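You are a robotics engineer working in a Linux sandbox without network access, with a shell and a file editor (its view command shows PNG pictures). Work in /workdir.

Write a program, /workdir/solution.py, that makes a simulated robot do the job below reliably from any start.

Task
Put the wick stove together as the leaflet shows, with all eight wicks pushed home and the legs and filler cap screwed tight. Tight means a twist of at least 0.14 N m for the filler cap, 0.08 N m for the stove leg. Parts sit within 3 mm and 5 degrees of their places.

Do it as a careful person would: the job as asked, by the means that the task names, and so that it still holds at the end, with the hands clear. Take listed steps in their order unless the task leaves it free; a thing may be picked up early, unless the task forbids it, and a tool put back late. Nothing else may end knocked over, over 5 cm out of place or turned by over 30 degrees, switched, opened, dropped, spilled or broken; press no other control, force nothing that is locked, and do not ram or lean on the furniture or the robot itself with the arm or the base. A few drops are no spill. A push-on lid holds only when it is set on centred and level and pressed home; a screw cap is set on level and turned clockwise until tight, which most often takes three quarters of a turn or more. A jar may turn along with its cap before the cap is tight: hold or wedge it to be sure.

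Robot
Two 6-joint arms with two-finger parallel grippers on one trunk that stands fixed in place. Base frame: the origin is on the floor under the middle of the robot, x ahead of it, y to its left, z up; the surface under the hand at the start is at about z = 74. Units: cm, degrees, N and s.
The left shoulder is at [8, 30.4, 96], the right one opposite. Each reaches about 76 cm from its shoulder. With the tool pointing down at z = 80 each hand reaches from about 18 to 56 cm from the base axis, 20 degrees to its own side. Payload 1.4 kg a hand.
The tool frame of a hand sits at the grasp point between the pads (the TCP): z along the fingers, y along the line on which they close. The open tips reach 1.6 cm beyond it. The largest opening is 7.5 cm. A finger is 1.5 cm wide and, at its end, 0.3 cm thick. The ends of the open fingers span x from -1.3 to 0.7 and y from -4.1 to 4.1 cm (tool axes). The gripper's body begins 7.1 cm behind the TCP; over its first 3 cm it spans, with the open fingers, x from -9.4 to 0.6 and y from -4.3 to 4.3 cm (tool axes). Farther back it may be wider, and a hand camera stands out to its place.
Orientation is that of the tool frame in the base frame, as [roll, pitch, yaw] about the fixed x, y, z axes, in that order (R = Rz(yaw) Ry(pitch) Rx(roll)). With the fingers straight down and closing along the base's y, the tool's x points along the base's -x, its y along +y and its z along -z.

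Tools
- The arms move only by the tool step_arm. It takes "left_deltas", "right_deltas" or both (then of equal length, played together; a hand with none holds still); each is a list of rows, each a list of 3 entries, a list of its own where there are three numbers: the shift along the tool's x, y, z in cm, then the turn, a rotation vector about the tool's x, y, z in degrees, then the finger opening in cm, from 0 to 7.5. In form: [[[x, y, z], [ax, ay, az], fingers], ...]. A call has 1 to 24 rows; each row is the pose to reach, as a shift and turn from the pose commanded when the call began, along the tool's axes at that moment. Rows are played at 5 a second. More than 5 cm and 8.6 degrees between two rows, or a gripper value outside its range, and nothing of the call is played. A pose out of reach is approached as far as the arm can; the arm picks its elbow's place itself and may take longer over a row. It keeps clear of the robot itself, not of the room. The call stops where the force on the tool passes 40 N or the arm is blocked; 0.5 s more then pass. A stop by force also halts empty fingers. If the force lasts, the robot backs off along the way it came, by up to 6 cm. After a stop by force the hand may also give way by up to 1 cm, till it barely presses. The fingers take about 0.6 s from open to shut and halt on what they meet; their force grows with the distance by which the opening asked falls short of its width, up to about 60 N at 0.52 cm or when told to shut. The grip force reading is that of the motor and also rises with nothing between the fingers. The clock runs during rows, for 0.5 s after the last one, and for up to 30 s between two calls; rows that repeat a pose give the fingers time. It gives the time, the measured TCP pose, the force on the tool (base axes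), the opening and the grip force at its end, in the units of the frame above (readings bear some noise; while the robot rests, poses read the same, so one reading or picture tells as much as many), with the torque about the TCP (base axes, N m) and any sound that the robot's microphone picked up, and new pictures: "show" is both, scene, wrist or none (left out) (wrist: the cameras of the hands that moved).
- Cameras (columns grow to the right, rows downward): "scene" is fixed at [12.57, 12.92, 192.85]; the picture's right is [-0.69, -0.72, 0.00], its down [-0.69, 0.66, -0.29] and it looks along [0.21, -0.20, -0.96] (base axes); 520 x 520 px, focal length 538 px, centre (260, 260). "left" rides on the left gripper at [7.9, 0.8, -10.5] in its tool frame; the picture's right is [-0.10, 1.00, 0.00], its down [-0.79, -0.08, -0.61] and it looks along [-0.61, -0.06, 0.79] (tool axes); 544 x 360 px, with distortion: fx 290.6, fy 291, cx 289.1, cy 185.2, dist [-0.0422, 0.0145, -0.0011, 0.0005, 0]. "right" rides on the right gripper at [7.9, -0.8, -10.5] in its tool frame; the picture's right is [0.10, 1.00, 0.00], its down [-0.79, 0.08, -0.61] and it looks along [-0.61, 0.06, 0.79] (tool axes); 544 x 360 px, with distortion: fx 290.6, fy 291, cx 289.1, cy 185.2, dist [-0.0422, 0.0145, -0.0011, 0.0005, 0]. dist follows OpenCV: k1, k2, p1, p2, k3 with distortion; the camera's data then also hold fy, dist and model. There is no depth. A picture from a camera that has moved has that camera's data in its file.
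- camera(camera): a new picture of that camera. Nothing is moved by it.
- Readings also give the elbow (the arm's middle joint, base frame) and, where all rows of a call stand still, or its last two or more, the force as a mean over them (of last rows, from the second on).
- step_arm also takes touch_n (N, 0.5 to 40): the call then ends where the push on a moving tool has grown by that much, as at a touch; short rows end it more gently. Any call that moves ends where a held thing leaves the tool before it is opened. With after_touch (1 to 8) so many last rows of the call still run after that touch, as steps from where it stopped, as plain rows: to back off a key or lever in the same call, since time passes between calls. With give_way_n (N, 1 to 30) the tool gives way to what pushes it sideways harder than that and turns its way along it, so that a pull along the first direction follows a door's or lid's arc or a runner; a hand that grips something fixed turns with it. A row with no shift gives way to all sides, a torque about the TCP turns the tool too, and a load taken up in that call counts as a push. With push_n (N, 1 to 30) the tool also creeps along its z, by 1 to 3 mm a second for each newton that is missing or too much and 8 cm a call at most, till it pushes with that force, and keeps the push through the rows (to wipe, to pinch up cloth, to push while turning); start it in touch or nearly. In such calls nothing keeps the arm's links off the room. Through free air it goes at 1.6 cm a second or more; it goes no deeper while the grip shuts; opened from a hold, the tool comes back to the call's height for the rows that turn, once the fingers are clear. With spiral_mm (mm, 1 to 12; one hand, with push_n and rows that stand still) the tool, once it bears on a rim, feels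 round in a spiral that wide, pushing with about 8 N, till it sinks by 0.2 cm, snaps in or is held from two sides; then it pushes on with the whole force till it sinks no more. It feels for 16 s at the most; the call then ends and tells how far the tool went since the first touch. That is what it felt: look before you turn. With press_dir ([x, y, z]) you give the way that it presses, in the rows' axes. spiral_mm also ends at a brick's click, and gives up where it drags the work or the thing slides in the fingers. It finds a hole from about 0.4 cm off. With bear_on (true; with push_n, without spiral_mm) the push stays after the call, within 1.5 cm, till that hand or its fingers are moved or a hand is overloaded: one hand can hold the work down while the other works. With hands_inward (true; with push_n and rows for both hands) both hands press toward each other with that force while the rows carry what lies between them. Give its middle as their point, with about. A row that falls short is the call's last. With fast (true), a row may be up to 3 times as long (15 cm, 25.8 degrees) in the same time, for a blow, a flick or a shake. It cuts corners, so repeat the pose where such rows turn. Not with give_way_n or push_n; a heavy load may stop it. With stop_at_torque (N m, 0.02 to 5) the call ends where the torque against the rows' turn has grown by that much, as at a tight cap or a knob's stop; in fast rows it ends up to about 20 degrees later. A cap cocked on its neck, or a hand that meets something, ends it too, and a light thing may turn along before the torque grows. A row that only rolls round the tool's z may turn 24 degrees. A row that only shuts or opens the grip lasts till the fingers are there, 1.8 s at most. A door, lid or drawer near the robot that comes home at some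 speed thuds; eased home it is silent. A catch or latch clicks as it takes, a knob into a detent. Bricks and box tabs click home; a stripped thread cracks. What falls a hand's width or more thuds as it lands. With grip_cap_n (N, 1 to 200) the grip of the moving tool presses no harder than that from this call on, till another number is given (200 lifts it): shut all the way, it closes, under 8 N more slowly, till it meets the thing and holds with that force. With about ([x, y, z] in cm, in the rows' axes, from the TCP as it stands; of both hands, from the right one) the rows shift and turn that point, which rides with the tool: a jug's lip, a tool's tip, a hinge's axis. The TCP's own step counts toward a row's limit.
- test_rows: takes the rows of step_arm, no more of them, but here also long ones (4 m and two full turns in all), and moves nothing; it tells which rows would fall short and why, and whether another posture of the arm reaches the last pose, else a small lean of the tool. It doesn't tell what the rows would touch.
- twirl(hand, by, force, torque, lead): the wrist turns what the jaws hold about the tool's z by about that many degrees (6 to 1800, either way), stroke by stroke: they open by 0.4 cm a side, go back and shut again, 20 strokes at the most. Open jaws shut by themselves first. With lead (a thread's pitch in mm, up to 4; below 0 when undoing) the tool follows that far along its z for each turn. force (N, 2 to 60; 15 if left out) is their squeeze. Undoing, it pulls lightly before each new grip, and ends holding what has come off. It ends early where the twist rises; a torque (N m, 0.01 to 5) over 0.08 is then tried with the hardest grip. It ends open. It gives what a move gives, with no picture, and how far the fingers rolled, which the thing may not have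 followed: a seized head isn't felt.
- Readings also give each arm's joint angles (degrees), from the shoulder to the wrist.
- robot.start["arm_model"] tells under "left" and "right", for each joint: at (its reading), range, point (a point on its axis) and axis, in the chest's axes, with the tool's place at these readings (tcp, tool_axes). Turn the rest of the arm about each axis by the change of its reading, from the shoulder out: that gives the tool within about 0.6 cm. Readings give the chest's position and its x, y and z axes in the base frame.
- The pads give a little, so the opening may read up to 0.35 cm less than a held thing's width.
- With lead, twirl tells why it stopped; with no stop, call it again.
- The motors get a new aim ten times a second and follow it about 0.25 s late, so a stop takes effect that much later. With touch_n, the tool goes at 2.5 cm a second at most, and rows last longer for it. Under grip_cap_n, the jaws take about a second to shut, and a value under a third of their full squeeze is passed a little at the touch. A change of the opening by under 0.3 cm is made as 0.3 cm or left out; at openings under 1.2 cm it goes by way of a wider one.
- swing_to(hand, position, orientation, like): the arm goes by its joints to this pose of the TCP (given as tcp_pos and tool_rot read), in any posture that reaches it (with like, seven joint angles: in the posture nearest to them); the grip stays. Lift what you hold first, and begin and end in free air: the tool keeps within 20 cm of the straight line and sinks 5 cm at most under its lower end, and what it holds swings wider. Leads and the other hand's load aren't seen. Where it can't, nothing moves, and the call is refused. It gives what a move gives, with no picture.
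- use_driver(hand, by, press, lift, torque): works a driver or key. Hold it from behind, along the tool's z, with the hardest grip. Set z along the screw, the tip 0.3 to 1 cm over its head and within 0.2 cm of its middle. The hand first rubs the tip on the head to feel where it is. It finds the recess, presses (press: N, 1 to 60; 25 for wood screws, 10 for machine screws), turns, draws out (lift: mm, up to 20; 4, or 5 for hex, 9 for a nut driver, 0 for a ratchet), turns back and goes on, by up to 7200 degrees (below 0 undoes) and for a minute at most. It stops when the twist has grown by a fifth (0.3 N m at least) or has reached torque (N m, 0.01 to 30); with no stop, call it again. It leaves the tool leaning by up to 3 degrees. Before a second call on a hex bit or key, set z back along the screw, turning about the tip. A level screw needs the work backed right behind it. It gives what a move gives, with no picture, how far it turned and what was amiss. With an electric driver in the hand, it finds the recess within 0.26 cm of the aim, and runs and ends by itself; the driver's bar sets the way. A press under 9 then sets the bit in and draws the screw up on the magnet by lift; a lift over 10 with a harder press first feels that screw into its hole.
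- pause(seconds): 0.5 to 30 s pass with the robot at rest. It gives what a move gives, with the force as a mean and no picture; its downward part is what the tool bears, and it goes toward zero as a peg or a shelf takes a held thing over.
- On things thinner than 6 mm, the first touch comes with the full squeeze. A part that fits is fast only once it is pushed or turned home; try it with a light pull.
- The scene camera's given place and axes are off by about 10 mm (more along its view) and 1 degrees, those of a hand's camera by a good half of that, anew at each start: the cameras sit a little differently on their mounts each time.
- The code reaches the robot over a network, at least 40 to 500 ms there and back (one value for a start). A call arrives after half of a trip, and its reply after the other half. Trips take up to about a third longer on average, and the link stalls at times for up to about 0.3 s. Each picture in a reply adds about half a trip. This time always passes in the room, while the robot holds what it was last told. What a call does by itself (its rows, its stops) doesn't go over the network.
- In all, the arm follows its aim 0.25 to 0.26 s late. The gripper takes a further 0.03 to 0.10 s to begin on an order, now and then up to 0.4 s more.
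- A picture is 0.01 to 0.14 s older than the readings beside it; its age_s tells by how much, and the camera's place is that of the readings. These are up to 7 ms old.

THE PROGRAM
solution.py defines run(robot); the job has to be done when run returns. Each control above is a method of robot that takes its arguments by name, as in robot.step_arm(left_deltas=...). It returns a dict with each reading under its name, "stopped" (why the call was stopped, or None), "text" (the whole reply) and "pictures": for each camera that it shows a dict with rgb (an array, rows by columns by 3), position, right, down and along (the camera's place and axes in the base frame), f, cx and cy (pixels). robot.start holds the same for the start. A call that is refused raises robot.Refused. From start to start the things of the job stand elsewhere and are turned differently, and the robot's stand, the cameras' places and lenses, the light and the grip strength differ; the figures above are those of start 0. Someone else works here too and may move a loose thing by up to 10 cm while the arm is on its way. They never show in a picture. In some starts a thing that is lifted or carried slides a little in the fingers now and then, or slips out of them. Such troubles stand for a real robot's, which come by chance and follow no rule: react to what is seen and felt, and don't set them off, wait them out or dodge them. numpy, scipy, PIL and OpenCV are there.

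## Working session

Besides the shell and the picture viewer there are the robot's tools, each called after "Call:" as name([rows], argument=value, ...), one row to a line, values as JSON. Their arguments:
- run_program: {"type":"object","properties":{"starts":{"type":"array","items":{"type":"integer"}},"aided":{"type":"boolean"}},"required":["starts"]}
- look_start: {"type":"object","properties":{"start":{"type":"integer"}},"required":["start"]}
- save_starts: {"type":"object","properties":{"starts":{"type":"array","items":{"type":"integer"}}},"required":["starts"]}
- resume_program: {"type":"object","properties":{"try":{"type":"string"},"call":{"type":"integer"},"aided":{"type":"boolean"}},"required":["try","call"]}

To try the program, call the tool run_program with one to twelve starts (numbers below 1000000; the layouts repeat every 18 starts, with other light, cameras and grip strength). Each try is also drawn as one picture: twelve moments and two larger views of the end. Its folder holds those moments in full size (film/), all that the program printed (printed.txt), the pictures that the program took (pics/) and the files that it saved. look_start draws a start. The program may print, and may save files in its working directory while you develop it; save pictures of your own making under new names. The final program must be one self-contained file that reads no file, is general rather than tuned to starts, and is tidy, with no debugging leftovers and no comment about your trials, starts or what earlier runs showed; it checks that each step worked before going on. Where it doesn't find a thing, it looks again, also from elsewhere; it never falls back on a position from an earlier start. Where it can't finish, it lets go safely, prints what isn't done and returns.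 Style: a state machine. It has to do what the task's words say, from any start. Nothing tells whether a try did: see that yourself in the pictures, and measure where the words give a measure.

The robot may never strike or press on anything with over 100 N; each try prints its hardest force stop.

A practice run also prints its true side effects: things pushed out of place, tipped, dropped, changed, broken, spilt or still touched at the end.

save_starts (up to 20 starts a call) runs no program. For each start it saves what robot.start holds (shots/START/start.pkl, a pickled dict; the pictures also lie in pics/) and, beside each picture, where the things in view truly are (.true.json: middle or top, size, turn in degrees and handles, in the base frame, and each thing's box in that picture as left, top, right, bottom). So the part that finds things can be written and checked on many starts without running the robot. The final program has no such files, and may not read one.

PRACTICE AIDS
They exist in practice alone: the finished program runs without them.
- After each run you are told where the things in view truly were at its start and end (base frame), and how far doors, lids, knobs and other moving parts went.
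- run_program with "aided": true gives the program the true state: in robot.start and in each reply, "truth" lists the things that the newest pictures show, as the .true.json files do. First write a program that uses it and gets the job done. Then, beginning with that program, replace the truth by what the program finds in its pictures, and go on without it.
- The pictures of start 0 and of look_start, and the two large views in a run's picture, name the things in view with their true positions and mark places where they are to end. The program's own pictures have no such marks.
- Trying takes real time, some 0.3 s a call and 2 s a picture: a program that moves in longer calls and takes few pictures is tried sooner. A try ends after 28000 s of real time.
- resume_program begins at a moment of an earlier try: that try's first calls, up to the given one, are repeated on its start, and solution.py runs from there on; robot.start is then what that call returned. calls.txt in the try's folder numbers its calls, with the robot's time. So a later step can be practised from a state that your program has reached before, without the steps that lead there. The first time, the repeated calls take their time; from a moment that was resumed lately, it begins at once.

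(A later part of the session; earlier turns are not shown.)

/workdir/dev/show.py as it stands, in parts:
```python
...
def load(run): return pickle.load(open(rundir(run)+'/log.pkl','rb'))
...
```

```bash
cd /workdir && cat src/40_looking.py
```

```text
# ---------------------------------------------------------------------------------------------
# Finding and measuring things
# ---------------------------------------------------------------------------------------------

NEARLY_SHUT = 1.3
FIELD = (0.85, 0.58)  # half the width and height of a picture, in focal lengths
FLAT = 0.01  # the spread of what a level surface settles


def strain(hand, T, snug=False):
    """How awkward a tool pose is for an arm; infinite where it is out of reach."""
    q, leeway = hand.joints_for(T)
    if leeway < (0.3 if snug else 3):
        return np.inf
    return max(0, 15 - leeway, 36 - 8 * leeway) / 4 + max(0, q[0] - 50) / 5 + (q[5] / 60) ** 2 + ((q[4] - 90) / 35) ** 2


def view_pose(hand, point, distance, yaw, pitch, aside=24.0):
    """The tool pose from which the camera sees the point in front of the fingertips."""
    R = tool_rotation(yaw, pitch)
    return pose(point - R @ (hand.mount[:3, 3] + distance * np.array([-sind(aside), 0, cosd(aside)])), R)


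def facing(T):
    """The direction, in plan, in which a tool looks."""
    return heading(T[:3, 2] - T[:3, 0])


def levelled(T):
    return pose((T[0, 3], T[1, 3], TABLE), rot_z(heading(T[:3, 0])))


def on_edge(thing):
    """Whether a thing is a pan rest that stands on its end or its head."""
    return thing.kind is REST and tilt(thing.T) > 45 and abs(thing.T[2, 1]) < 0.5


def colour_along(shot, thing, others):
    """How far the middle line of a fallen rod has the rod's colour where it is in sight, from 0 to 1."""
    points = apply(thing.T, np.linspace(0.1, 0.85, 24)[:, None] * thing.kind.height * UP)
    pixels, rays = shot.project(points), points - shot.eye
    seen = shot.shows(pixels) & (cast_all([*others, *shot.own_parts()], shot.eye, unit(rays))[0] > norm(rays) - 2.5)
    likeness = sample(shot.likeness(FALLEN[thing.kind][0].colour), pixels).ravel()
    return likeness[seen].sum() / (seen.sum() + 1)


class Looker(Room):
    """The room, with the means to find out what is in it."""

    def __init__(self, link):
        super().__init__([Hand(link, "left"), Hand(link, "right")])
        self.tank, self.rack, self.leaflet, self.boards = None, None, None, []
        self.blanks = []  # kinds and places of things that were not there on a closer look

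    def loose(self, kind):
        return [t for t in self.things if t.kind is kind and not t.fitted]

    def missing(self, kind):
        return COUNTS[kind] - sum(t.kind is kind for t in self.things)

    def nearest_hand(self, point):
        return min(self.hands, key=lambda hand: norm(arm_root(hand.side) - point))

    def level(self, points):
        """The height of the table or the board under each of the points."""
        inside = np.reshape(points, (-1, 3)) * (1, 1, 0) + (0, 0, TABLE + 0.5)
        on_board = np.zeros(len(inside), bool)
        for board in self.boards:
            on_board |= board.kind.solid.distance(apply(inverse(board.T), inside)) < 0
        return np.where(on_board, BOARD, TABLE).reshape(np.shape(points)[:-1])

    def table_edge(self):
        return min([board.place[0] - 20.5 for board in self.boards], default=0)

    def ground(self, middle, before, behind, aside):
        """A grid of places on the table and the boards."""
        front = max(self.table_edge(), middle[0] - before)
        places = grid((front, middle[1] - aside), (middle[0] + behind, middle[1] + aside))
        places[..., 2] = self.level(places)
        return places

    def cover(self, without=()):
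        blocks = [t for t in self.things if t.kind in (RACK, WICK_BOARD, RING_BOARD)]
        return Cover([t for t in self.things if t.shape and t not in [*blocks, *without]], blocks + [BEAM])

    def scenery(self, hand, without=()):
        """What may hide something from a hand's camera."""
        other = self.other(hand)
        things = [t for t in self.things if t.shape and t not in without]
        return things + gripper_bodies(other.tool, other.opening) + [BEAM]

    # Where to look from

    def park(self, hand):
        side = -MIRROR[hand.side]
        goal = pose((22, side * 52, 103), tool_rotation(side * 45, 10))
        if gap(hand.tool, goal)[0] > 3:
            self.travel(hand, goal, 1.0)

    def hidden(self, hand, T, points, without=()):
        """The share of the points that a hand's camera would not see from the tool pose."""
        eye, ahead = apply(T, hand.mount[:3, 3]), apply(inverse(T @ hand.mount), points)
        bodies = self.scenery(hand, without) + gripper_bodies(T, hand.asked)
        behind = cast_all(bodies, eye, unit(points - eye))[0] < norm(points - eye) - 0.8
        return np.mean(behind | (np.abs(ahead[:, :2]) > ahead[:, 2:] * FIELD).any(1))

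    def viewpoints(self, hand, points, without, distance, slant, cost):
        """Free tool poses from which the points are in sight, best first."""
        middle, options = points.mean(0), []
        for far, yaw, pitch in itertools.product((0, 4, 9, 15), range(-90, 91, 18), range(0, 61, 10)):
            T = view_pose(hand, middle, distance + far, bearing(hand.side, middle) + yaw, pitch)
            price = strain(hand, T) + far / 4 + ((pitch + 24 - slant) / 15) ** 2
            if price < np.inf:
                options.append((price + cost(T), len(options), T, False))
        heapq.heapify(options)
        while options and options[0][0] < np.inf:
            price, index, T, checked = heapq.heappop(options)
            if checked:
                yield T
            elif self.clearance(hand, [T], WIDEST) > 2.0:
                heapq.heappush(options, (price + 15 * self.hidden(hand, T, points, without), index, T, True))

    def vantage(self, hand, thing, T, change):
        """A free tool pose from which a thing is in sight, as like T as may be after some change from 0 to 1."""
        points = apply(thing.T, thing.kind.hull)
        points = points[np.argsort(norm(points - T[:3, 3]))[:12]]
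        for share in np.linspace(change, 1, 400):
            x = share * self.chance.uniform(-1, 1, 6) * (12, 12, 12, 25, 25, 70)
            V = pose(T[:3, 3] + x[:3], from_rotvec(x[3:]) @ T[:3, :3])
            if (strain(hand, V) < np.inf and self.hidden(hand, V, points, [thing]) < 0.3
                    and self.clearance(hand, [V], hand.asked, snug=share == 0) > (1 if share else -0.3)):
                return V
        return T

    def go_to_any(self, hand, poses, tries=6):
        for T in itertools.islice(poses, tries):
            path = self.route(hand, T)
            if path is not None:
                return hand.glide(path, within=0.8)
        raise Trouble(f"the {hand.side} hand finds no place to look from")

    def view_from(self, hand, thing, points, turn, slant, distance):
        """Brings a camera to see some points on a thing, turned so far from straight ahead."""
        yaw, hand.asked = bearing(hand.side, thing.middle) + turn, WIDEST
        self.go_to_any(hand, self.viewpoints(hand, points, [thing], distance, slant,
                                             lambda T: (wrap(facing(T) - yaw) / 15) ** 2))

    def sweep(self, hand, places, count):
        """Takes pictures, each from where most is in sight of the places seen least so far."""
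        self.park(self.other(hand))
        hand.grip(NEARLY_SHUT)
        stride = max(1, min(places.shape[:2]) // 14)
        points = np.vstack([places[::stride, ::stride] + z * UP for z in (1, 9)])
        model, cover, views = hand.shot(), self.cover(), []
        model.beside_fingers()
        for target in self.chance.choice(points.reshape(-1, 3), 900):
            distance, turn, pitch = self.chance.uniform((24, -100, -15), (50, 100, 35))
            T = view_pose(hand, target, distance, bearing(hand.side, target) + turn, pitch)
            if len(views) < 200 and strain(hand, T) < 4 and self.clearance(hand, [T], NEARLY_SHUT) > 2.5:
                views.append((T, cover.sight(model.from_pose(T @ hand.mount), points)))
        chosen, seen, shots = [], 0.0, []
        while views and len(chosen) < count:
            T, sight = max(views, key=lambda view: (view[1] * np.exp(-1.2 * seen)).sum())
            views = [view for view in views if gap(view[0] @ hand.mount, T @ hand.mount)[0] > 8]
            chosen.append(T)
            seen = seen + sight
        while chosen:
            T = chosen.pop(int(np.argmin([np.dot(gap(hand.tool, T), (1, 0.4)) for T in chosen])))
            path = self.route(hand, T)
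            if path is not None:
                hand.glide(path, within=0.8)
                shots.append(hand.shot().without_cloth())
        return shots

    # What the pictures show

    def peaks(self, kind, sketch, shots, places):
        """The poses at which the shots show a sketch, best first, each with its score."""
        scores = sketch.evidence(shots, places, self.cover())
        best = scores.max(0)
        for other, place in self.blanks:
            best[(norm((places - place)[..., :2]) < 2) & (other is kind)] *= 0.7
        while best.max() > sketch.least:
            index = np.unravel_index(best.argmax(), best.shape)
            T = shifted(sketch.postures[scores[:, index[0], index[1]].argmax()], places[index])
            if self.has_room(Thing(kind, T)):
                yield best[index], T
            best[norm((places - places[index])[..., :2]) < 2.4] = 0

    def has_room(self, thing):
        """Whether no other part is known to be where this thing would be."""
        rivals = [t for t in self.things if t.kind in COUNTS or t is self.tank]
        return thing.kind not in COUNTS or self.distance(thing.middle[None] + 0.6 * UP, rivals)[0] > 0.3 and all(
            norm(thing.middle - t.middle) > 1 + t.kind.radius for t in rivals if t.kind is thing.kind)

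    def spot(self, kind, shots, places, count=1):
        """Adds up to so many things of a kind that the shots show at the places, and that bear a closer look."""
        found = []
        for sketch in itertools.takewhile(lambda _: len(found) < count, SKETCHES.get(kind, [])):
            peaks = itertools.islice(self.peaks(kind, sketch, shots, places), count + 5)
            merits, measured = {Thing(kind, T): score for score, T in peaks}, []
            while len(found) < count and max(merits.values(), default=0) > sketch.least:
                thing = max(merits, key=merits.get)
                if not self.has_room(thing) or thing in found:
                    del merits[thing]
                elif thing in measured:
                    self.things.append(thing)
                    found.append(thing)
                else:
                    merits[thing] *= self.measure(thing, shots)
                    measured.append(thing)
        return found

    def laid_flat(self, thing):
        """The pose of a thing if it did not lean."""
        lean = wrap(tilt(thing.T), 90)
        if abs(lean) < 3:
            return thing.T
        T = about(thing.middle, from_rotvec(lean * unit(np.cross(thing.T[:3, 2], UP)))) @ thing.T
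        fall = apply(T, thing.kind.hull)[:, 2].min() - self.level(thing.middle)
        return raised(T, -fall * (fall < 1.1))

    def propped(self, thing):
        """The poses in which a thing leans on a board, where lying flat would take it into the board's edge."""
        flat, poses = Thing(thing.kind, self.laid_flat(thing)), []
        hull = apply(flat.T, thing.kind.hull)
        sole = hull[hull[:, 2] < hull[:, 2].min() + 0.4]
        for board in self.boards:
            half, middle = board.kind.solid.boxes[0, 1, :2], apply(inverse(board.T), flat.middle)[:2]
            side = np.argmax(np.abs(middle) - half)
            out = np.sign(middle[side]) * board.T[:3, side]
            beyond = (sole - board.place) @ out - half[side]
            if beyond.min() < 0.1 and beyond.mean() > -0.5 and beyond.max() > 1:
                toe, lean = sole[beyond.argmax()], np.degrees(np.arctan2(BOARD - TABLE, beyond.max()))
                T = about(toe, from_rotvec(lean * np.cross(UP, out))) @ flat.T
                poses.append(shifted(T, (*(flat.middle - Thing(thing.kind, T).middle)[:2], TABLE - toe[2])))
        return poses

    def settled(self, thing):
        """The pose of a thing after a straight fall."""
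        return raised(thing.T, self.level(thing.middle) - apply(thing.T, thing.kind.hull)[:, 2].min())

    def surfaced(self, thing):
        """The pose of a thing, raised as far as it seems to be sunk into what it is on."""
        hull = apply(thing.T, thing.kind.hull)
        return raised(thing.T, max(0.0, self.level(hull).min() - hull[:, 2].min()))

    def pin_down(self, thing, shots, doubt, others, jump):
        """Fits a thing to the shots: flat, propped on a board or, if that agrees much better, leaning anyhow.

        doubt: how far it may be off sideways, upwards and in its turn. Tells how well the edges agree.
        """
        (slide, rise, turn), upright, flat = doubt, tilt(thing.T) < 45, self.laid_flat(thing)
        spin = FLAT if thing.kind.round and upright else turn
        stances = [(flat, (slide, slide, rise, 0.3, 0.3, spin), 0.0)]
        if thing.kind is LEG and not upright:
            stances += [(about(thing.middle, rot_z(180)) @ flat, stances[0][1], 0.08)]
        if thing.kind in COUNTS:
            leaning = [thing.T] if gap(thing.T, flat)[1] > 10 else self.propped(thing)
            stances += [(T, (slide, slide, 0.15, 3, 3, spin), -0.05) for T in leaning]
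        if thing.kind in COUNTS and (thing.kind is not REST or len(shots) == 1):
            stances += [(thing.T, (slide, slide, 0.5, 10, 10, spin), 0.15)]
        best, pivot = 0.0, pose(thing.middle)
        for (T, spread, handicap), shape in itertools.product(stances, thing.kind.guises):
            if handicap > 0.1 and best > 0.6:
                break
            body = Body(shape, T)
            outcome = match(shots, [body], spread, 0.7, 3, pivot, jump, others=others)
            if outcome.good(best + handicap):
                best, thing.T = outcome.agreement - handicap, body.T
        return best

    def measure(self, thing, shots):
        """Fits a thing that was just spotted to the shots that show it best. Tells how well they agree."""
        marks, cover = apply(thing.T, thing.kind.hull)[None], self.cover()
        shots = sorted(shots, key=lambda shot: -cover.sight(shot, marks).mean())
        shots = shots[:3 if thing.kind in COUNTS else 6]
        others = [t for t in self.things if t.shape]
        if thing.kind in (TANK, RING):
            body = Body(SKETCHES[thing.kind][0].shape, thing.T)
            match(shots, [body], [0.7, 0.7, 0.5, 2, 2, FLAT], others=others, jump=8)
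            trials = [Body(thing.shape, body.T @ pose(R=rot_z(a))) for a in range(0, 360 // len(thing.kind.turns), 10)]
            marks = [fit(shots[:1], [trial], [0.3, 0.3, 0.3, 1, 1, 6], others, reaches=(6, 4, 2)) for trial in trials]
            thing.T = trials[int(np.argmax([mark.agreement for mark in marks]))].T
        return self.pin_down(thing, shots, (0.6, 0.02, 8), others, 6)

    def search(self, kind, middle, likely=()):
        """Looks for a missing thing: at the likely poses, round the middle, then all over the table."""
        strips = np.array_split(self.ground(self.tank.place - (0, 10, 0), 30, 32, 80), 4, 1)
        strips.sort(key=lambda strip: abs(strip[..., 1].mean() - middle[1]))
        for places in [self.ground(middle, 14, 14, 14), *strips]:
            with self.supposing(Thing(UNSEEN, pose(self.tank.place - (LEG.height - kind.height) * UP))):
                shots = self.sweep(self.nearest_hand(places.mean((0, 1))), places, 5)
            peaks = [(0.5, T) for T in likely]
            for sketch in SKETCHES.get(kind, []) + FALLEN.get(kind, []):
                peaks += itertools.islice(self.peaks(kind, sketch, shots, places), 8)
            scores = {Thing(kind, T): score for score, T in peaks}
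            merits = {thing: score * self.measure(thing, shots) for thing, score in scores.items()}
            for thing in sorted(merits, key=merits.get, reverse=True)[:3]:
                if merits[thing] > 0.1 and self.bears_out(thing):
                    return thing
        self.blanks = []
        raise NotFound(f"no {kind.name} is to be found")

    def find_again(self, thing):
        self.things.remove(thing)
        return self.search(thing.kind, thing.middle, [thing.T, self.settled(thing), *self.homes(thing.kind)])

    def bears_out(self, thing):
        """Adds a thing if close looks from two of three sides show it alike at one place."""
        hand, looks = self.nearest_hand(thing.middle), []
        self.things.append(thing)
        try:
            self.park(self.other(hand))
            for turn in (-45, 45, 0):
                self.view_from(hand, thing, apply(thing.T, thing.kind.hull), turn, 35, 17 + thing.kind.height / 2)
                if self.look_at(thing, hand):
                    if any(norm(thing.middle - t.middle) < 1.0 and on_edge(thing) == on_edge(t) for t in looks):
                        return True
                    looks.append(copy.copy(thing))
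        except Trouble:
            pass
        self.things.remove(thing)
        self.blanks.append((thing.kind, thing.middle))
        return False

    def homes(self, kind):
        """The free ones of the poses at which parts of a kind are stored."""
        base, poses = {WICK: (self.rack, RACK_HOLES), LEG: (self.boards[0], LEG_STANDS)}.get(kind, (None, []))
        return [base.T @ T for T in poses if self.has_room(Thing(kind, base.T @ T))]

    def in_rack(self, thing):
        return thing.kind is WICK and self.distance(apply(thing.T, [2 * UP]), [self.rack])[0] < 0

    def look_at(self, thing, hand):
        """Sets a thing to where a hand's camera sees it. Tells whether it does."""
        shot, doubt, jump = hand.shot(), (0.6, 0.15, 4), 22
        if self.in_rack(thing):
            group = [self.rack, *filter(self.in_rack, self.things)]
            bodies = [Body(t.shape, raised(t.T, BOARD - self.rack.place[2])) for t in group]
            if match([shot], bodies, (0.6, 0.6, 0.35, FLAT, FLAT, 0.6), 0.7, 3, pose(thing.middle), jump,
                     others=self.scenery(hand, group)).good():
                doubt, jump = (0.15, 0.05, 4), 6
                for member, body in zip(group, bodies):
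                    member.T = body.T
        others = self.scenery(hand, [thing])
        if thing.kind is REST:
            return self.make_out(thing, shot, others) > 0.62
        if tilt(thing.T) < 45:
            return self.pin_down(thing, [shot], doubt, others, jump) > 0.42
        return (self.pin_down(thing, [shot.without_cloth()], doubt, others, jump) > 0.42
                and (thing.kind not in (LEG, WICK) or colour_along(shot, thing, others) > 0.45))

    def make_out(self, thing, shot, others):
        """Fits a pan rest to a close shot; it may stand or lie otherwise than thought. Tells how well it agrees."""
        def merit(guess, jump):
            edges = self.pin_down(guess, [shot], (0.6, 0.15, 6), others, jump)
            return (edges + 2 * iron_overlap(shot, Body(REST.guises[1], guess.T), others)) / 3 - 0.08 * on_edge(guess)

        best, before = merit(thing, 22) + 0.03, thing.T
        places = grid(thing.middle - 5.9, thing.middle + 5.9)
        places[..., 2] = self.level(places)
        for sketch in itertools.takewhile(lambda _: best < 0.85, SKETCHES[REST] + FALLEN[REST]):
            scores = sketch.evidence([shot], places, self.cover([thing]))
            tops = scores.max((1, 2))
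            crests = (tops >= np.maximum(np.roll(tops, 1), np.roll(tops, -1))) * tops
            for k in np.argsort(-crests)[:min(3, np.count_nonzero(crests))]:
                guess = Thing(REST, shifted(sketch.postures[k], places.reshape(-1, 3)[scores[k].argmax()]))
                score = merit(guess, 8)
                if score > best:
                    best, thing.T = score, min(REST.alike(guess.T), key=lambda T: gap(T, before)[1])
        return best

    # The first survey

    def find_tank(self):
        middle = np.array([46.0, 8.0, TABLE])
        self.things = [Thing(UNSEEN, pose(middle - (7, 0, 0)))]
        for hand, aside in itertools.product(self.hands, (20, 35)):
            for shot in self.sweep(hand, self.ground(middle, 14, 16, aside), 2):
                for tank in self.spot(TANK, [shot], self.ground(middle, 22, 24, aside + 10)):
                    if match([shot], [tank], [1, 1, 1, 3, 3, 3], frame=pose(tank.middle), jump=10).good(0.65, 100):
                        tank.T, tank.fitted = levelled(about(shot.eye, turn_onto(tank.T[:3, 2], UP)) @ tank.T), True
                        self.tank, self.things = tank, [tank, Thing(UNSEEN, pose(tank.place))]
                        return
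                    self.things.remove(tank)
        raise Trouble("no tank is to be found")

    def circle_tank(self, hand):
        """Pictures of the tank from several sides."""
        self.park(self.other(hand))
        points, shots = apply(self.tank.T, TUBES + STUDS), []
        for turn, slant, distance in ((-45, 35, 24), (-30, 60, 24), (0, 35, 28), (30, 60, 24), (45, 35, 24)):
            self.view_from(hand, self.tank, points, -MIRROR[hand.side] * turn, slant, distance)
            shots.append(hand.shot().without_cloth())
        return shots

    def measure_arms(self, shots):
        """Calibrates both arms on the shots that show the tank."""
        sightings = []
        for shot in map(reposed, shots):
            body = Body(TANK.shape, self.tank.T)
            if shot.shows(shot.project(self.tank.middle), 20) and match(
                    [shot], [body], [1, 1, 1, 3, 3, 3], 0.75, 6, raised(body.T, 8), jump=60,
                    reaches=(8, 5, 3.5, 2.5, 2, 2)).good(0.68, 150):
                sightings.append((*shot.taken[:2], inverse(shot.T) @ body.T))
        if any(sum(hand is seer for seer, _, _ in sightings) < 3 for hand in self.hands):
            raise Trouble("the tank is not seen well enough to calibrate the arms")
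        self.tank.T = calibrate(self.hands, sightings, self.tank.T)

    def survey(self):
        """Finds the tank, calibrates the arms, and finds all that stands on the table."""
        self.boards, shots = [], []
        self.find_tank()
        for hand in self.hands:
            shots += self.circle_tank(hand)
            if not hand.find_mount(shots[-5:]):
                raise Trouble(f"the {hand.side} camera does not show its fingers")
            shots += self.sweep(hand, self.ground(self.tank.place - (0, 24 * MIRROR[hand.side], 0), 22, 20, 28), 6)
        self.measure_arms(shots)
        self.take_stock([reposed(shot) for shot in shots])

    def take_stock(self, shots):
        centre, unseen = self.tank.place, self.things.pop()
        for kind, x, y in ((RING_BOARD, 0, 27), (WICK_BOARD, 0, -29), (LEAFLET, 21, 0)):
            found = self.spot(kind, shots, grid(centre + (x - 12, y - 12, 0), centre + (x + 12, y + 12, 0)))
            if not found:
                self.things.append(unseen)
                raise Trouble(f"the {kind.name} is not to be found")
            found[0].T = levelled(found[0].T)
            self.boards += found * (kind is not LEAFLET)
        self.leaflet, self.rack = self.things[-1], Thing(RACK, self.boards[1].T @ RACK_ON_BOARD)
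        self.things += [self.rack] + [Thing(kind, T) for kind in COUNTS for T in self.homes(kind)]
        places = self.ground(centre, 30, 26, 56)
        for attempt in range(3):
            for kind in filter(self.missing, COUNTS):
                self.spot(kind, shots, places, self.missing(kind))
            if attempt == 2 or not any(self.missing(kind) for kind in COUNTS if kind is not REST):
                return
            with self.supposing(unseen):
                for hand, half in zip(self.hands, np.array_split(places, 2, 1)[::-1]):
                    shots += self.sweep(hand, half, 3)

    # The stove as a landmark

    def anchored(self, hand, loose=1.0):
        """A picture whose camera pose is set right by the stove, and whether enough of that showed."""
        shot, stove = hand.shot(), [t for t in self.things if t.fitted and t.kind is not WICK]
        marks, turn = [t for t in stove if t.kind is RING] or [t for t in stove if t.kind in (TANK, CAP, LEG)], 0.6
        if len(Edges(shot, marks[:1], self.scenery(hand, marks[:1]))) < 60:
            marks, turn = stove, 0.2
        spread = loose * np.array([0.4, 0.4, 0.4, turn, turn, 1.3 * turn])
        outcome = match([shot], [Body(t.shape, t.T) for t in marks], spread, 0.66, 3, pose(marks[0].middle + 3 * UP),
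                        others=self.scenery(hand, marks), jump=int(10 * loose))
        if outcome.good(0.5, 25):
            shot.T = inverse(outcome.motion) @ shot.T
        return shot, outcome.good(0.5, 25)

    def move_stove(self, T):
        motion = levelled(T) @ inverse(self.tank.T)
        for thing in self.things:
            if thing.fitted:
                thing.T = motion @ thing.T

    def follow_stove(self, hand):
        """Notes how far the stove has been pushed about, as a hand's camera sees it."""
        shot, anchored = self.anchored(hand, 2.0)
        if not anchored:
            return self.find_stove(hand)
        self.move_stove(hand.tool @ hand.mount @ inverse(shot.T) @ self.tank.T)

    def find_stove(self, hand):
        """Looks for the stove when it may have been moved or turned far."""
        stove = [t for t in self.things if t.fitted]
        hand.asked, points = WIDEST, apply(self.tank.T, TUBES + STUDS)
        for distance, slant in ((30, 45), (40, 35)):
            self.go_to_any(hand, self.viewpoints(hand, points, stove, distance, slant, lambda T: 0.0))
            shot, bodies = hand.shot(), [Body(t.shape, t.T) for t in stove]
            for spread in ([2, 2, 0.2, 0.3, 0.3, 10], [8, 8, 0.2, 0.3, 0.3, 30]):
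                outcome = match([shot], bodies, spread, 0.66, 25, pose(self.tank.middle),
                                others=self.scenery(hand, stove), jump=40, reaches=(8, 5, 3.5, 2.5, 2, 2))
                if outcome.good(0.62, 100):
                    return self.move_stove(outcome.motion @ self.tank.T)
                bodies = [Body(t.shape, t.T) for t in stove]
        raise Trouble("the stove is not where it was")
```

Call:
run_program(starts=[224,225])

```text
start 224: the program ran to its end; ended at 2251 s after 1062 calls; force stops 0; side effects: none; picture: runs/044_start224/film.png
truly, at the start (base frame, cm): stove tank middle [41.9, 20.8, 79.0], turned -91.0 degrees; cotton wick middle [25.5, 1.3, 80.2], turned -90.0 degrees; cotton wick middle [25.5, -2.2, 80.2], turned -90.0 degrees; cotton wick middle [25.5, -5.7, 80.2], turned -90.0 degrees; cotton wick middle [25.5, -9.2, 80.2], turned -90.0 degrees; cotton wick middle [25.5, -12.7, 80.2], turned -90.0 degrees; cotton wick middle [25.5, -16.2, 80.2], turned -90.0 degrees; cotton wick middle [25.5, -19.7, 80.2], turned -90.0 degrees; cotton wick middle [25.5, -23.2, 80.2], turned -90.0 degrees; narrow pierced sleeve middle [23.5, 12.7, 77.5], turned 177.0 degrees; flame spreader middle [34.5, -9.0, 76.3], turned -90.0 degrees; wide pierced sleeve middle [50.6, -9.7, 79.9], turned 14.0 degrees; burner casing middle [48.4, -23.5, 81.2], turned -164.0 degrees; top ring middle [44.5, 45.5, 77.0], turned -90.0 degrees; pan rest middle [28.5, -20.5, 76.5], turned -87.0 degrees; pan rest middle [32.8, -30.7, 75.5], turned -7.0 degrees
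truly, at the end (base frame, cm): stove tank middle [41.7, 20.9, 79.0], turned -94.0 degrees; cotton wick middle [44.9, 22.0, 81.2], turned -65.0 degrees; cotton wick middle [38.5, 19.9, 81.2], turned -65.0 degrees; cotton wick middle [40.2, 17.9, 81.2], turned -36.0 degrees; narrow pierced sleeve middle [41.7, 20.9, 84.9], turned -173.0 degrees; flame spreader middle [41.7, 20.8, 89.0], turned -65.0 degrees; wide pierced sleeve middle [41.8, 20.9, 85.3], turned 42.0 degrees; burner casing middle [41.7, 20.9, 85.7], turned -131.0 degrees; top ring middle [41.8, 20.9, 93.1], turned 146.0 degrees; pan rest middle [46.5, 27.9, 94.1], turned -126.0 degrees; pan rest middle [33.4, 21.6, 94.1], turned -6.0 degrees; pan rest middle [45.4, 13.4, 94.1], turned 115.0 degrees; filler cap middle [33.8, 21.5, 80.4], turned 62.0 degrees; stove leg middle [50.3, 20.3, 86.5], turned -5.0 degrees; stove leg middle [36.8, 13.8, 86.5], turned 25.0 degrees; napkin middle [35.7, -42.9, 75.5], its own corners [[38.2, -40.4, 74.0], [42.6, -46.4, 75.9], [36.9, -56.0, 74.1], [24.5, -33.9, 74.1]], 38% lying open
insert: the pan rest does not go down
fetch: no pan rest is to be found
The stove is put together.

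start 225: the program ran to its end; ended at 1723 s after 999 calls; force stops 0; side effects: none; picture: runs/044_start225/film.png
truly, at the start (base frame, cm): stove tank middle [47.7, -2.9, 79.0], turned -88.0 degrees; cotton wick middle [35.5, -18.7, 80.2], turned -90.0 degrees; cotton wick middle [35.5, -22.2, 80.2], turned -90.0 degrees; cotton wick middle [35.5, -25.7, 80.2], turned -90.0 degrees; cotton wick middle [35.5, -29.2, 80.2], turned -90.0 degrees; cotton wick middle [35.5, -32.7, 80.2], turned -90.0 degrees; cotton wick middle [35.5, -36.2, 80.2], turned -90.0 degrees; cotton wick middle [35.5, -39.7, 80.2], turned -90.0 degrees; cotton wick middle [35.5, -43.2, 80.2], turned -90.0 degrees; narrow pierced sleeve middle [44.5, -20.0, 78.5], turned -90.0 degrees; flame spreader middle [44.5, -29.0, 76.3], turned -90.0 degrees; wide pierced sleeve middle [53.7, -24.3, 79.9], turned 178.0 degrees; burner casing middle [63.3, -39.5, 81.2], turned 131.0 degrees; top ring middle [53.2, 27.5, 77.0], turned -88.0 degrees; pan rest middle [46.1, -48.8, 75.5], turned -88.0 degrees; pan rest middle [29.9, -37.5, 75.5], turned 96.0 degrees
truly, at the end (base frame, cm): stove tank middle [47.6, -3.0, 79.0], turned -88.0 degrees; flame spreader middle [47.6, -3.1, 89.0], turned -88.0 degrees; wide pierced sleeve middle [47.7, -3.0, 85.3], turned -154.0 degrees; burner casing middle [47.7, -3.0, 85.7], turned -176.0 degrees; top ring middle [47.7, -3.0, 93.1], turned -89.0 degrees; pan rest middle [51.7, 4.4, 94.1], turned 61.0 degrees; pan rest middle [52.1, -10.2, 94.1], turned 121.0 degrees; pan rest middle [39.2, -3.2, 94.1], turned 2.0 degrees; filler cap middle [39.7, -3.2, 80.4], turned -65.0 degrees; stove leg middle [43.1, 4.3, 86.5],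 turned 63.0 degrees; stove leg middle [56.2, -2.7, 86.5], turned 47.0 degrees; stove leg middle [43.5, -10.5, 86.5], turned 64.0 degrees; napkin middle [45.7, -62.9, 75.5], its own corners [[48.2, -60.4, 74.0], [52.6, -66.4, 75.9], [46.9, -76.0, 74.1], [34.5, -53.9, 74.1]], 38% lying open; wick board middle [49.5, -31.0, 76.2], turned -90.0 degrees
pick_up: the pan rest cannot be gripped that way
The stove is put together.
```

View /workdir/runs/044_start224/film.png

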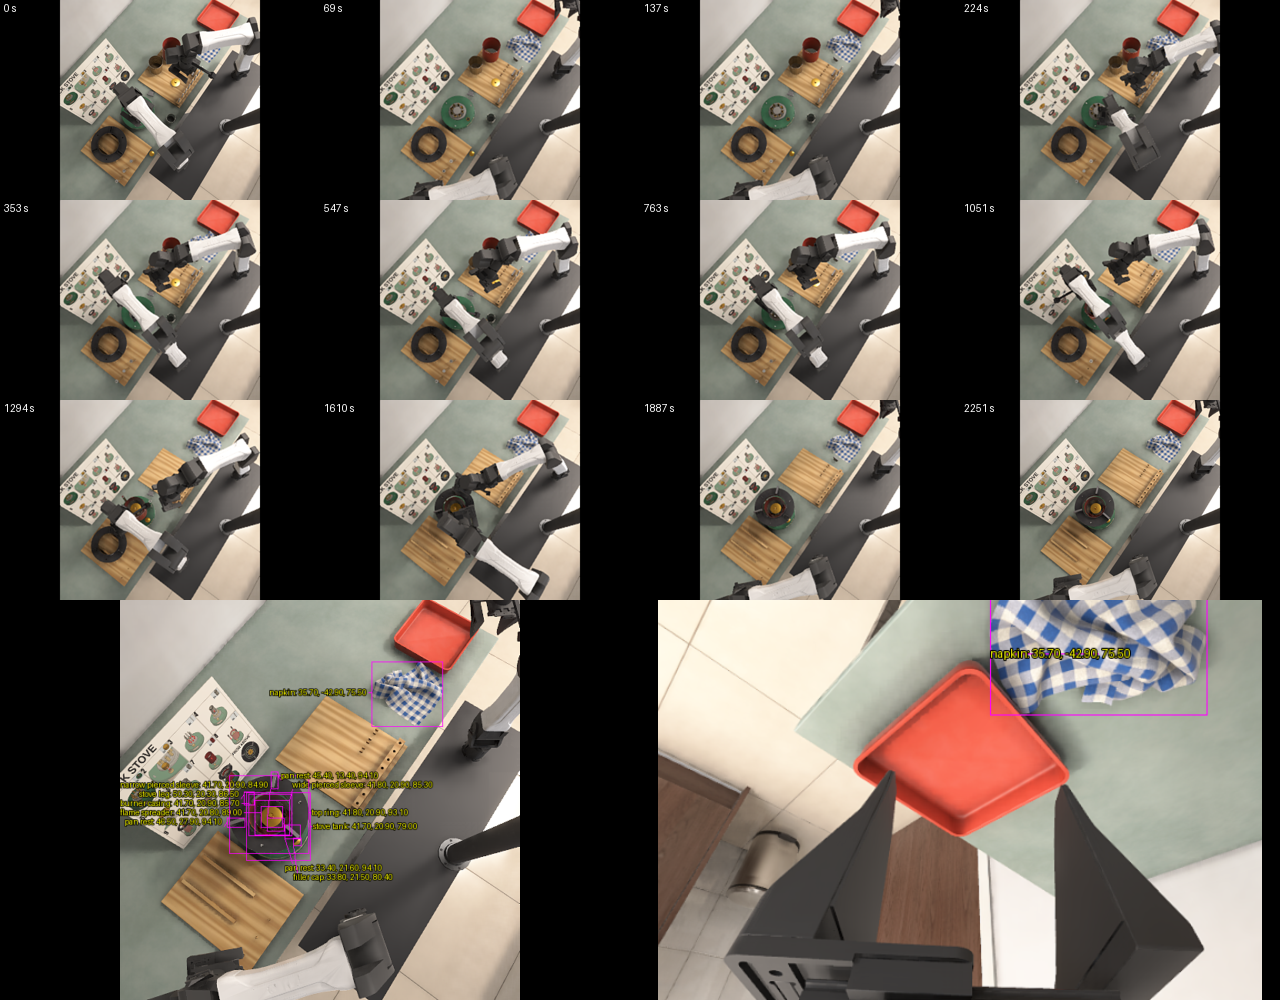

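View /workdir/runs/044_start225/film.png

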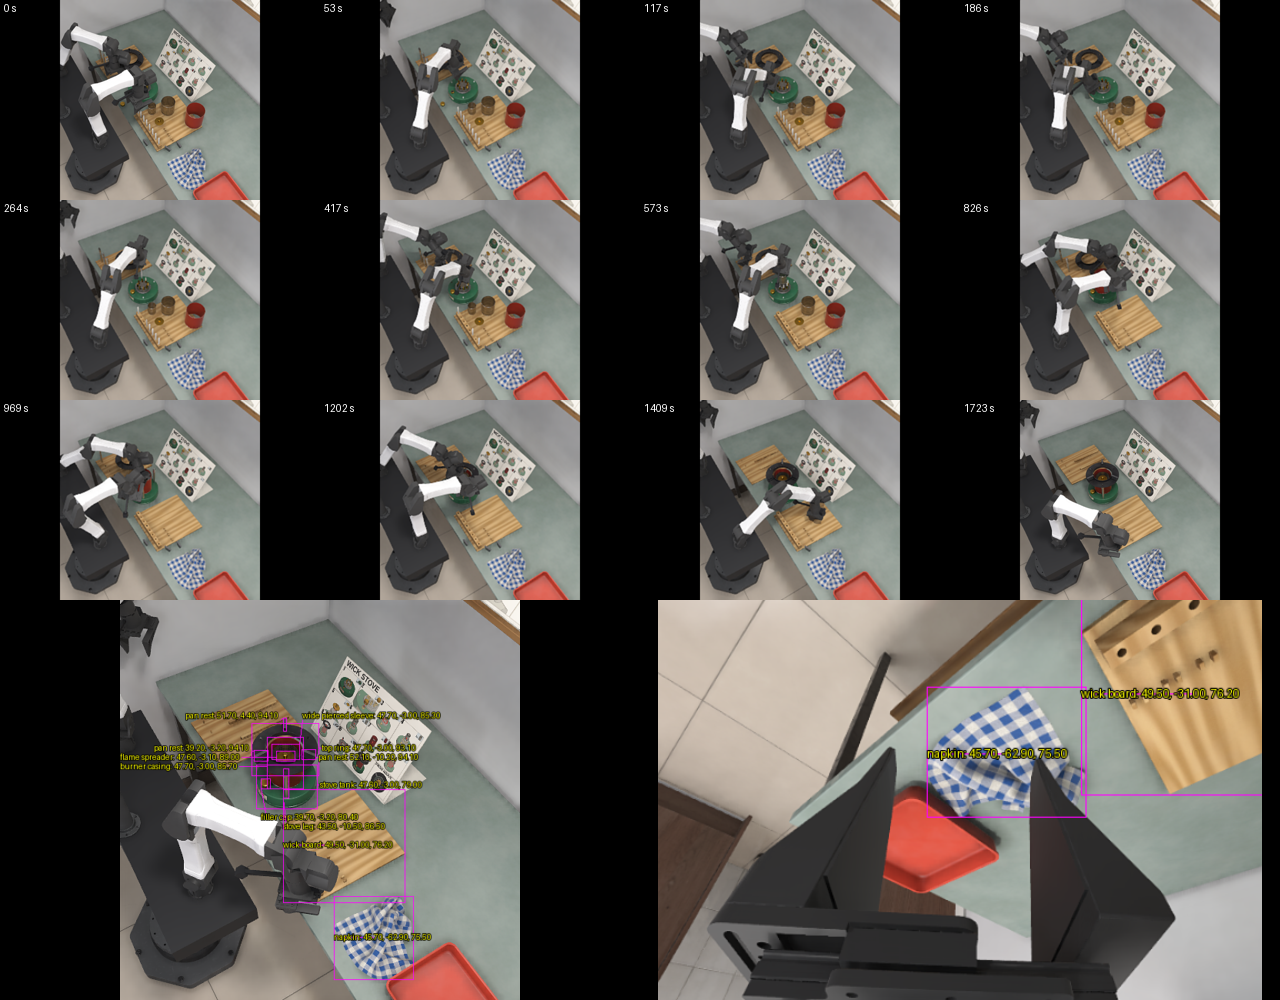

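```bash
cd /workdir; for r in runs/043_* runs/044_*; do echo $r $(ls $r/pics/*.png | wc -l) $(tail -1 $r/calls.txt); sed 's/^/    /' $r/printed.txt; done; cat runs/044_start224/pics/500_*.json 2>/dev/null | head -c 600; ls runs/044_start224/pics | head -5
```

```text
runs/043_start216 364 1100 2116.9 s step_arm
    fetch: the left arm was held up
    The stove is put together.
runs/043_start217 259 906 1766.0 s step_arm
    The stove is put together.
runs/043_start218 413 1259 2602.3 s step_arm
    insert: the narrow sleeve does not go in
    pick_up: the pan rest cannot be gripped that way
    stop_over: the pan rest slipped out of the fingers
    pick_up: the pan rest cannot be gripped that way
    pick_up: the pan rest cannot be gripped that way
    pick_up: the pan rest cannot be gripped that way
    pick_up: the pan rest cannot be gripped that way
    pick_up: the fingers missed the pan rest
    The stove is put together.
runs/043_start219 292 982 1879.8 s step_arm
    pick_up: the pan rest cannot be gripped that way
    pick_up: the right arm was held up
    The stove is put together.
runs/043_start220 426 1312 2559.3 s step_arm
    inspect: the pan rest does not sit right
    pick_up: the fingers missed the pan rest
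    pick_up: the fingers missed the pan rest
    pick_up: the fingers missed the pan rest
    recover: no pan rest is to be found
    fetch: no pan rest is to be found
    fetch: no pan rest is to be found
    Not fitted: pan rest
runs/043_start221 311 1019 1806.2 s step_arm
    pick_up: the left arm was held up
    The stove is put together.
runs/043_start222 270 887 1853.9 s step_arm
    The stove is put together.
runs/043_start223 288 964 2099.2 s step_arm
    The stove is put together.
runs/044_start224 338 1062 2250.6 s step_arm
    insert: the pan rest does not go down
    fetch: no pan rest is to be found
    The stove is put together.
runs/044_start225 288 999 1723.0 s step_arm
    pick_up: the pan rest cannot be gripped that way
    The stove is put together.
000_left.json
000_left.png
000_right.json
000_right.png
000_scene.json
```

```bash
cd /workdir && cat > dev/wicks_seen.py <<'E'
"""One picture per try that shows the wicks after the last was pushed -> /tmp/w.png"""
import glob,os,json,sys
import numpy as np,cv2
K=int(sys.argv[1]); which=int(sys.argv[2]); half=float(sys.argv[3]); Z=float(sys.argv[4])
tiles=[]
for run in sorted(glob.glob('runs/043_*')+glob.glob('runs/044_*')):
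    pics=sorted((int(os.path.basename(f).split('_')[0]),f) for f in glob.glob(run+'/pics/*.png') if 'scene' not in f)
    pairs=[(a,b) for a,b in zip(pics,pics[1:]) if b[0]==a[0]+1 and ('left' in a[1])!=('left' in b[1])]
    groups=[]
    for p in pairs:
        between=[q for q in pics if groups and groups[-1][-1][1][0]<q[0]<p[0][0]]
        if not groups or (p[0][0]-groups[-1][-1][1][0]>7 and any(q[0]<p[0][0]-3 for q in between)): groups.append([])
        groups[-1].append(p)
    def tcp(f):
        c=json.load(open(f[:-4]+'.json')); R=np.array([c['right'],c['down'],c['along']])
        s=1 if 'left' in f else -1
        M=np.array([[-.1*s,1,0],[-.79,-.08*s,-.61],[-.61,-.06*s,.79]])
        return np.array(c['position'])+R.T@(M@-np.array([7.9,.8*s,-10.5]))
    P=np.mean([tcp(g[0][0][1]) for g in groups[1:9]],0); P[2]=Z
    f=groups[K][which][1][1]; c=json.load(open(f[:-4]+'.json')); d=P-np.array(c['position']); z=d@np.array(c['along'])
    u=c['cx']+c['f']*(d@np.array(c['right']))/z; v=c['cy']+c['f']*(d@np.array(c['down']))/z
    s=150/(half*c['f']/z)
    t=cv2.warpAffine(cv2.imread(f),np.array([[-s,0,150+s*u],[0,-s,150+s*v]]),(300,300),flags=cv2.INTER_CUBIC)
    t=(255*(t/255.)**0.8).astype(np.uint8)
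    cv2.putText(t,run[-3:]+' '+os.path.basename(f)[:-4],(2,14),0,.5,(0,255,255),1); tiles.append(t); print(run,len(groups),P.round(1))
cv2.imwrite(os.environ.get('OUT','/tmp/w.png'),np.vstack([np.hstack(tiles[i:i+5]) for i in (0,5)]))
E
python3 dev/wicks_seen.py 9 0 7 85
```

```text
runs/043_start216 19 [42.3  1.4 85. ]
runs/043_start217 19 [46.8  9.9 85. ]
runs/043_start218 19 [39.5  9.1 85. ]
runs/043_start219 20 [46.6  3.9 85. ]
runs/043_start220 21 [41.5 13.1 85. ]
runs/043_start221 20 [40.6 19.7 85. ]
runs/043_start222 21 [45.6  8.5 85. ]
runs/043_start223 21 [46.8 11.4 85. ]
runs/044_start224 20 [41.4 21.  85. ]
runs/044_start225 20 [47.3 -3.  85. ]
```

View /tmp/w.png

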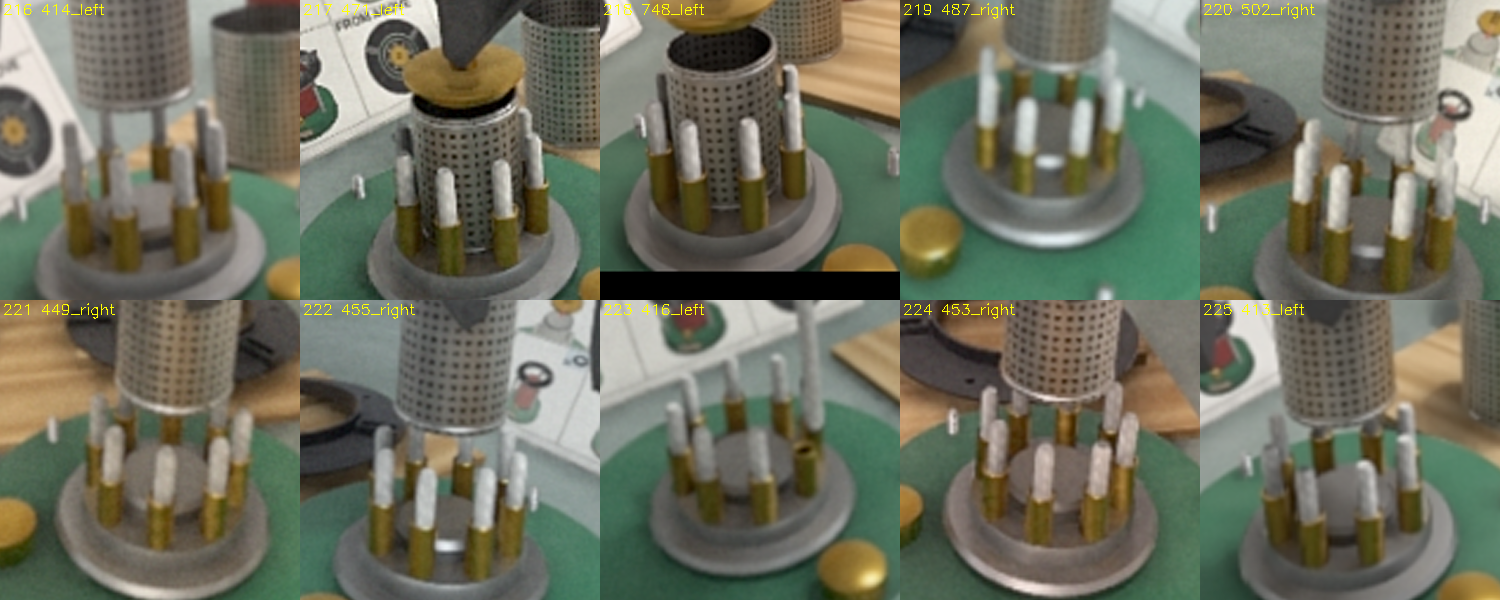

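```bash
cd /workdir && sed -i "s/f=groups\[K\]\[which\]/f=groups[K+{'217':-1,'218':-1,'223':1}.get(run[-3:],0)][which]/" dev/wicks_seen.py && python3 dev/wicks_seen.py 8 -1 6.5 84.5 >/dev/null && python3 - <<'E'
import cv2,glob,numpy as np
t=[]
for r in sorted(glob.glob('/workdir/runs/043_*')):
    if r[-3:] in('220','223'): continue
    f=sorted(glob.glob(r+'/film/*.png'))[-1]; im=cv2.imread(f); im=cv2.resize(im,(500,500)); cv2.putText(im,r[-3:],(4,20),0,.7,(0,255,255),2); t.append(im)
cv2.imwrite('/tmp/e.png',np.vstack([np.hstack(t[:3]),np.hstack(t[3:])]))
E
```

```text
(no output)
```

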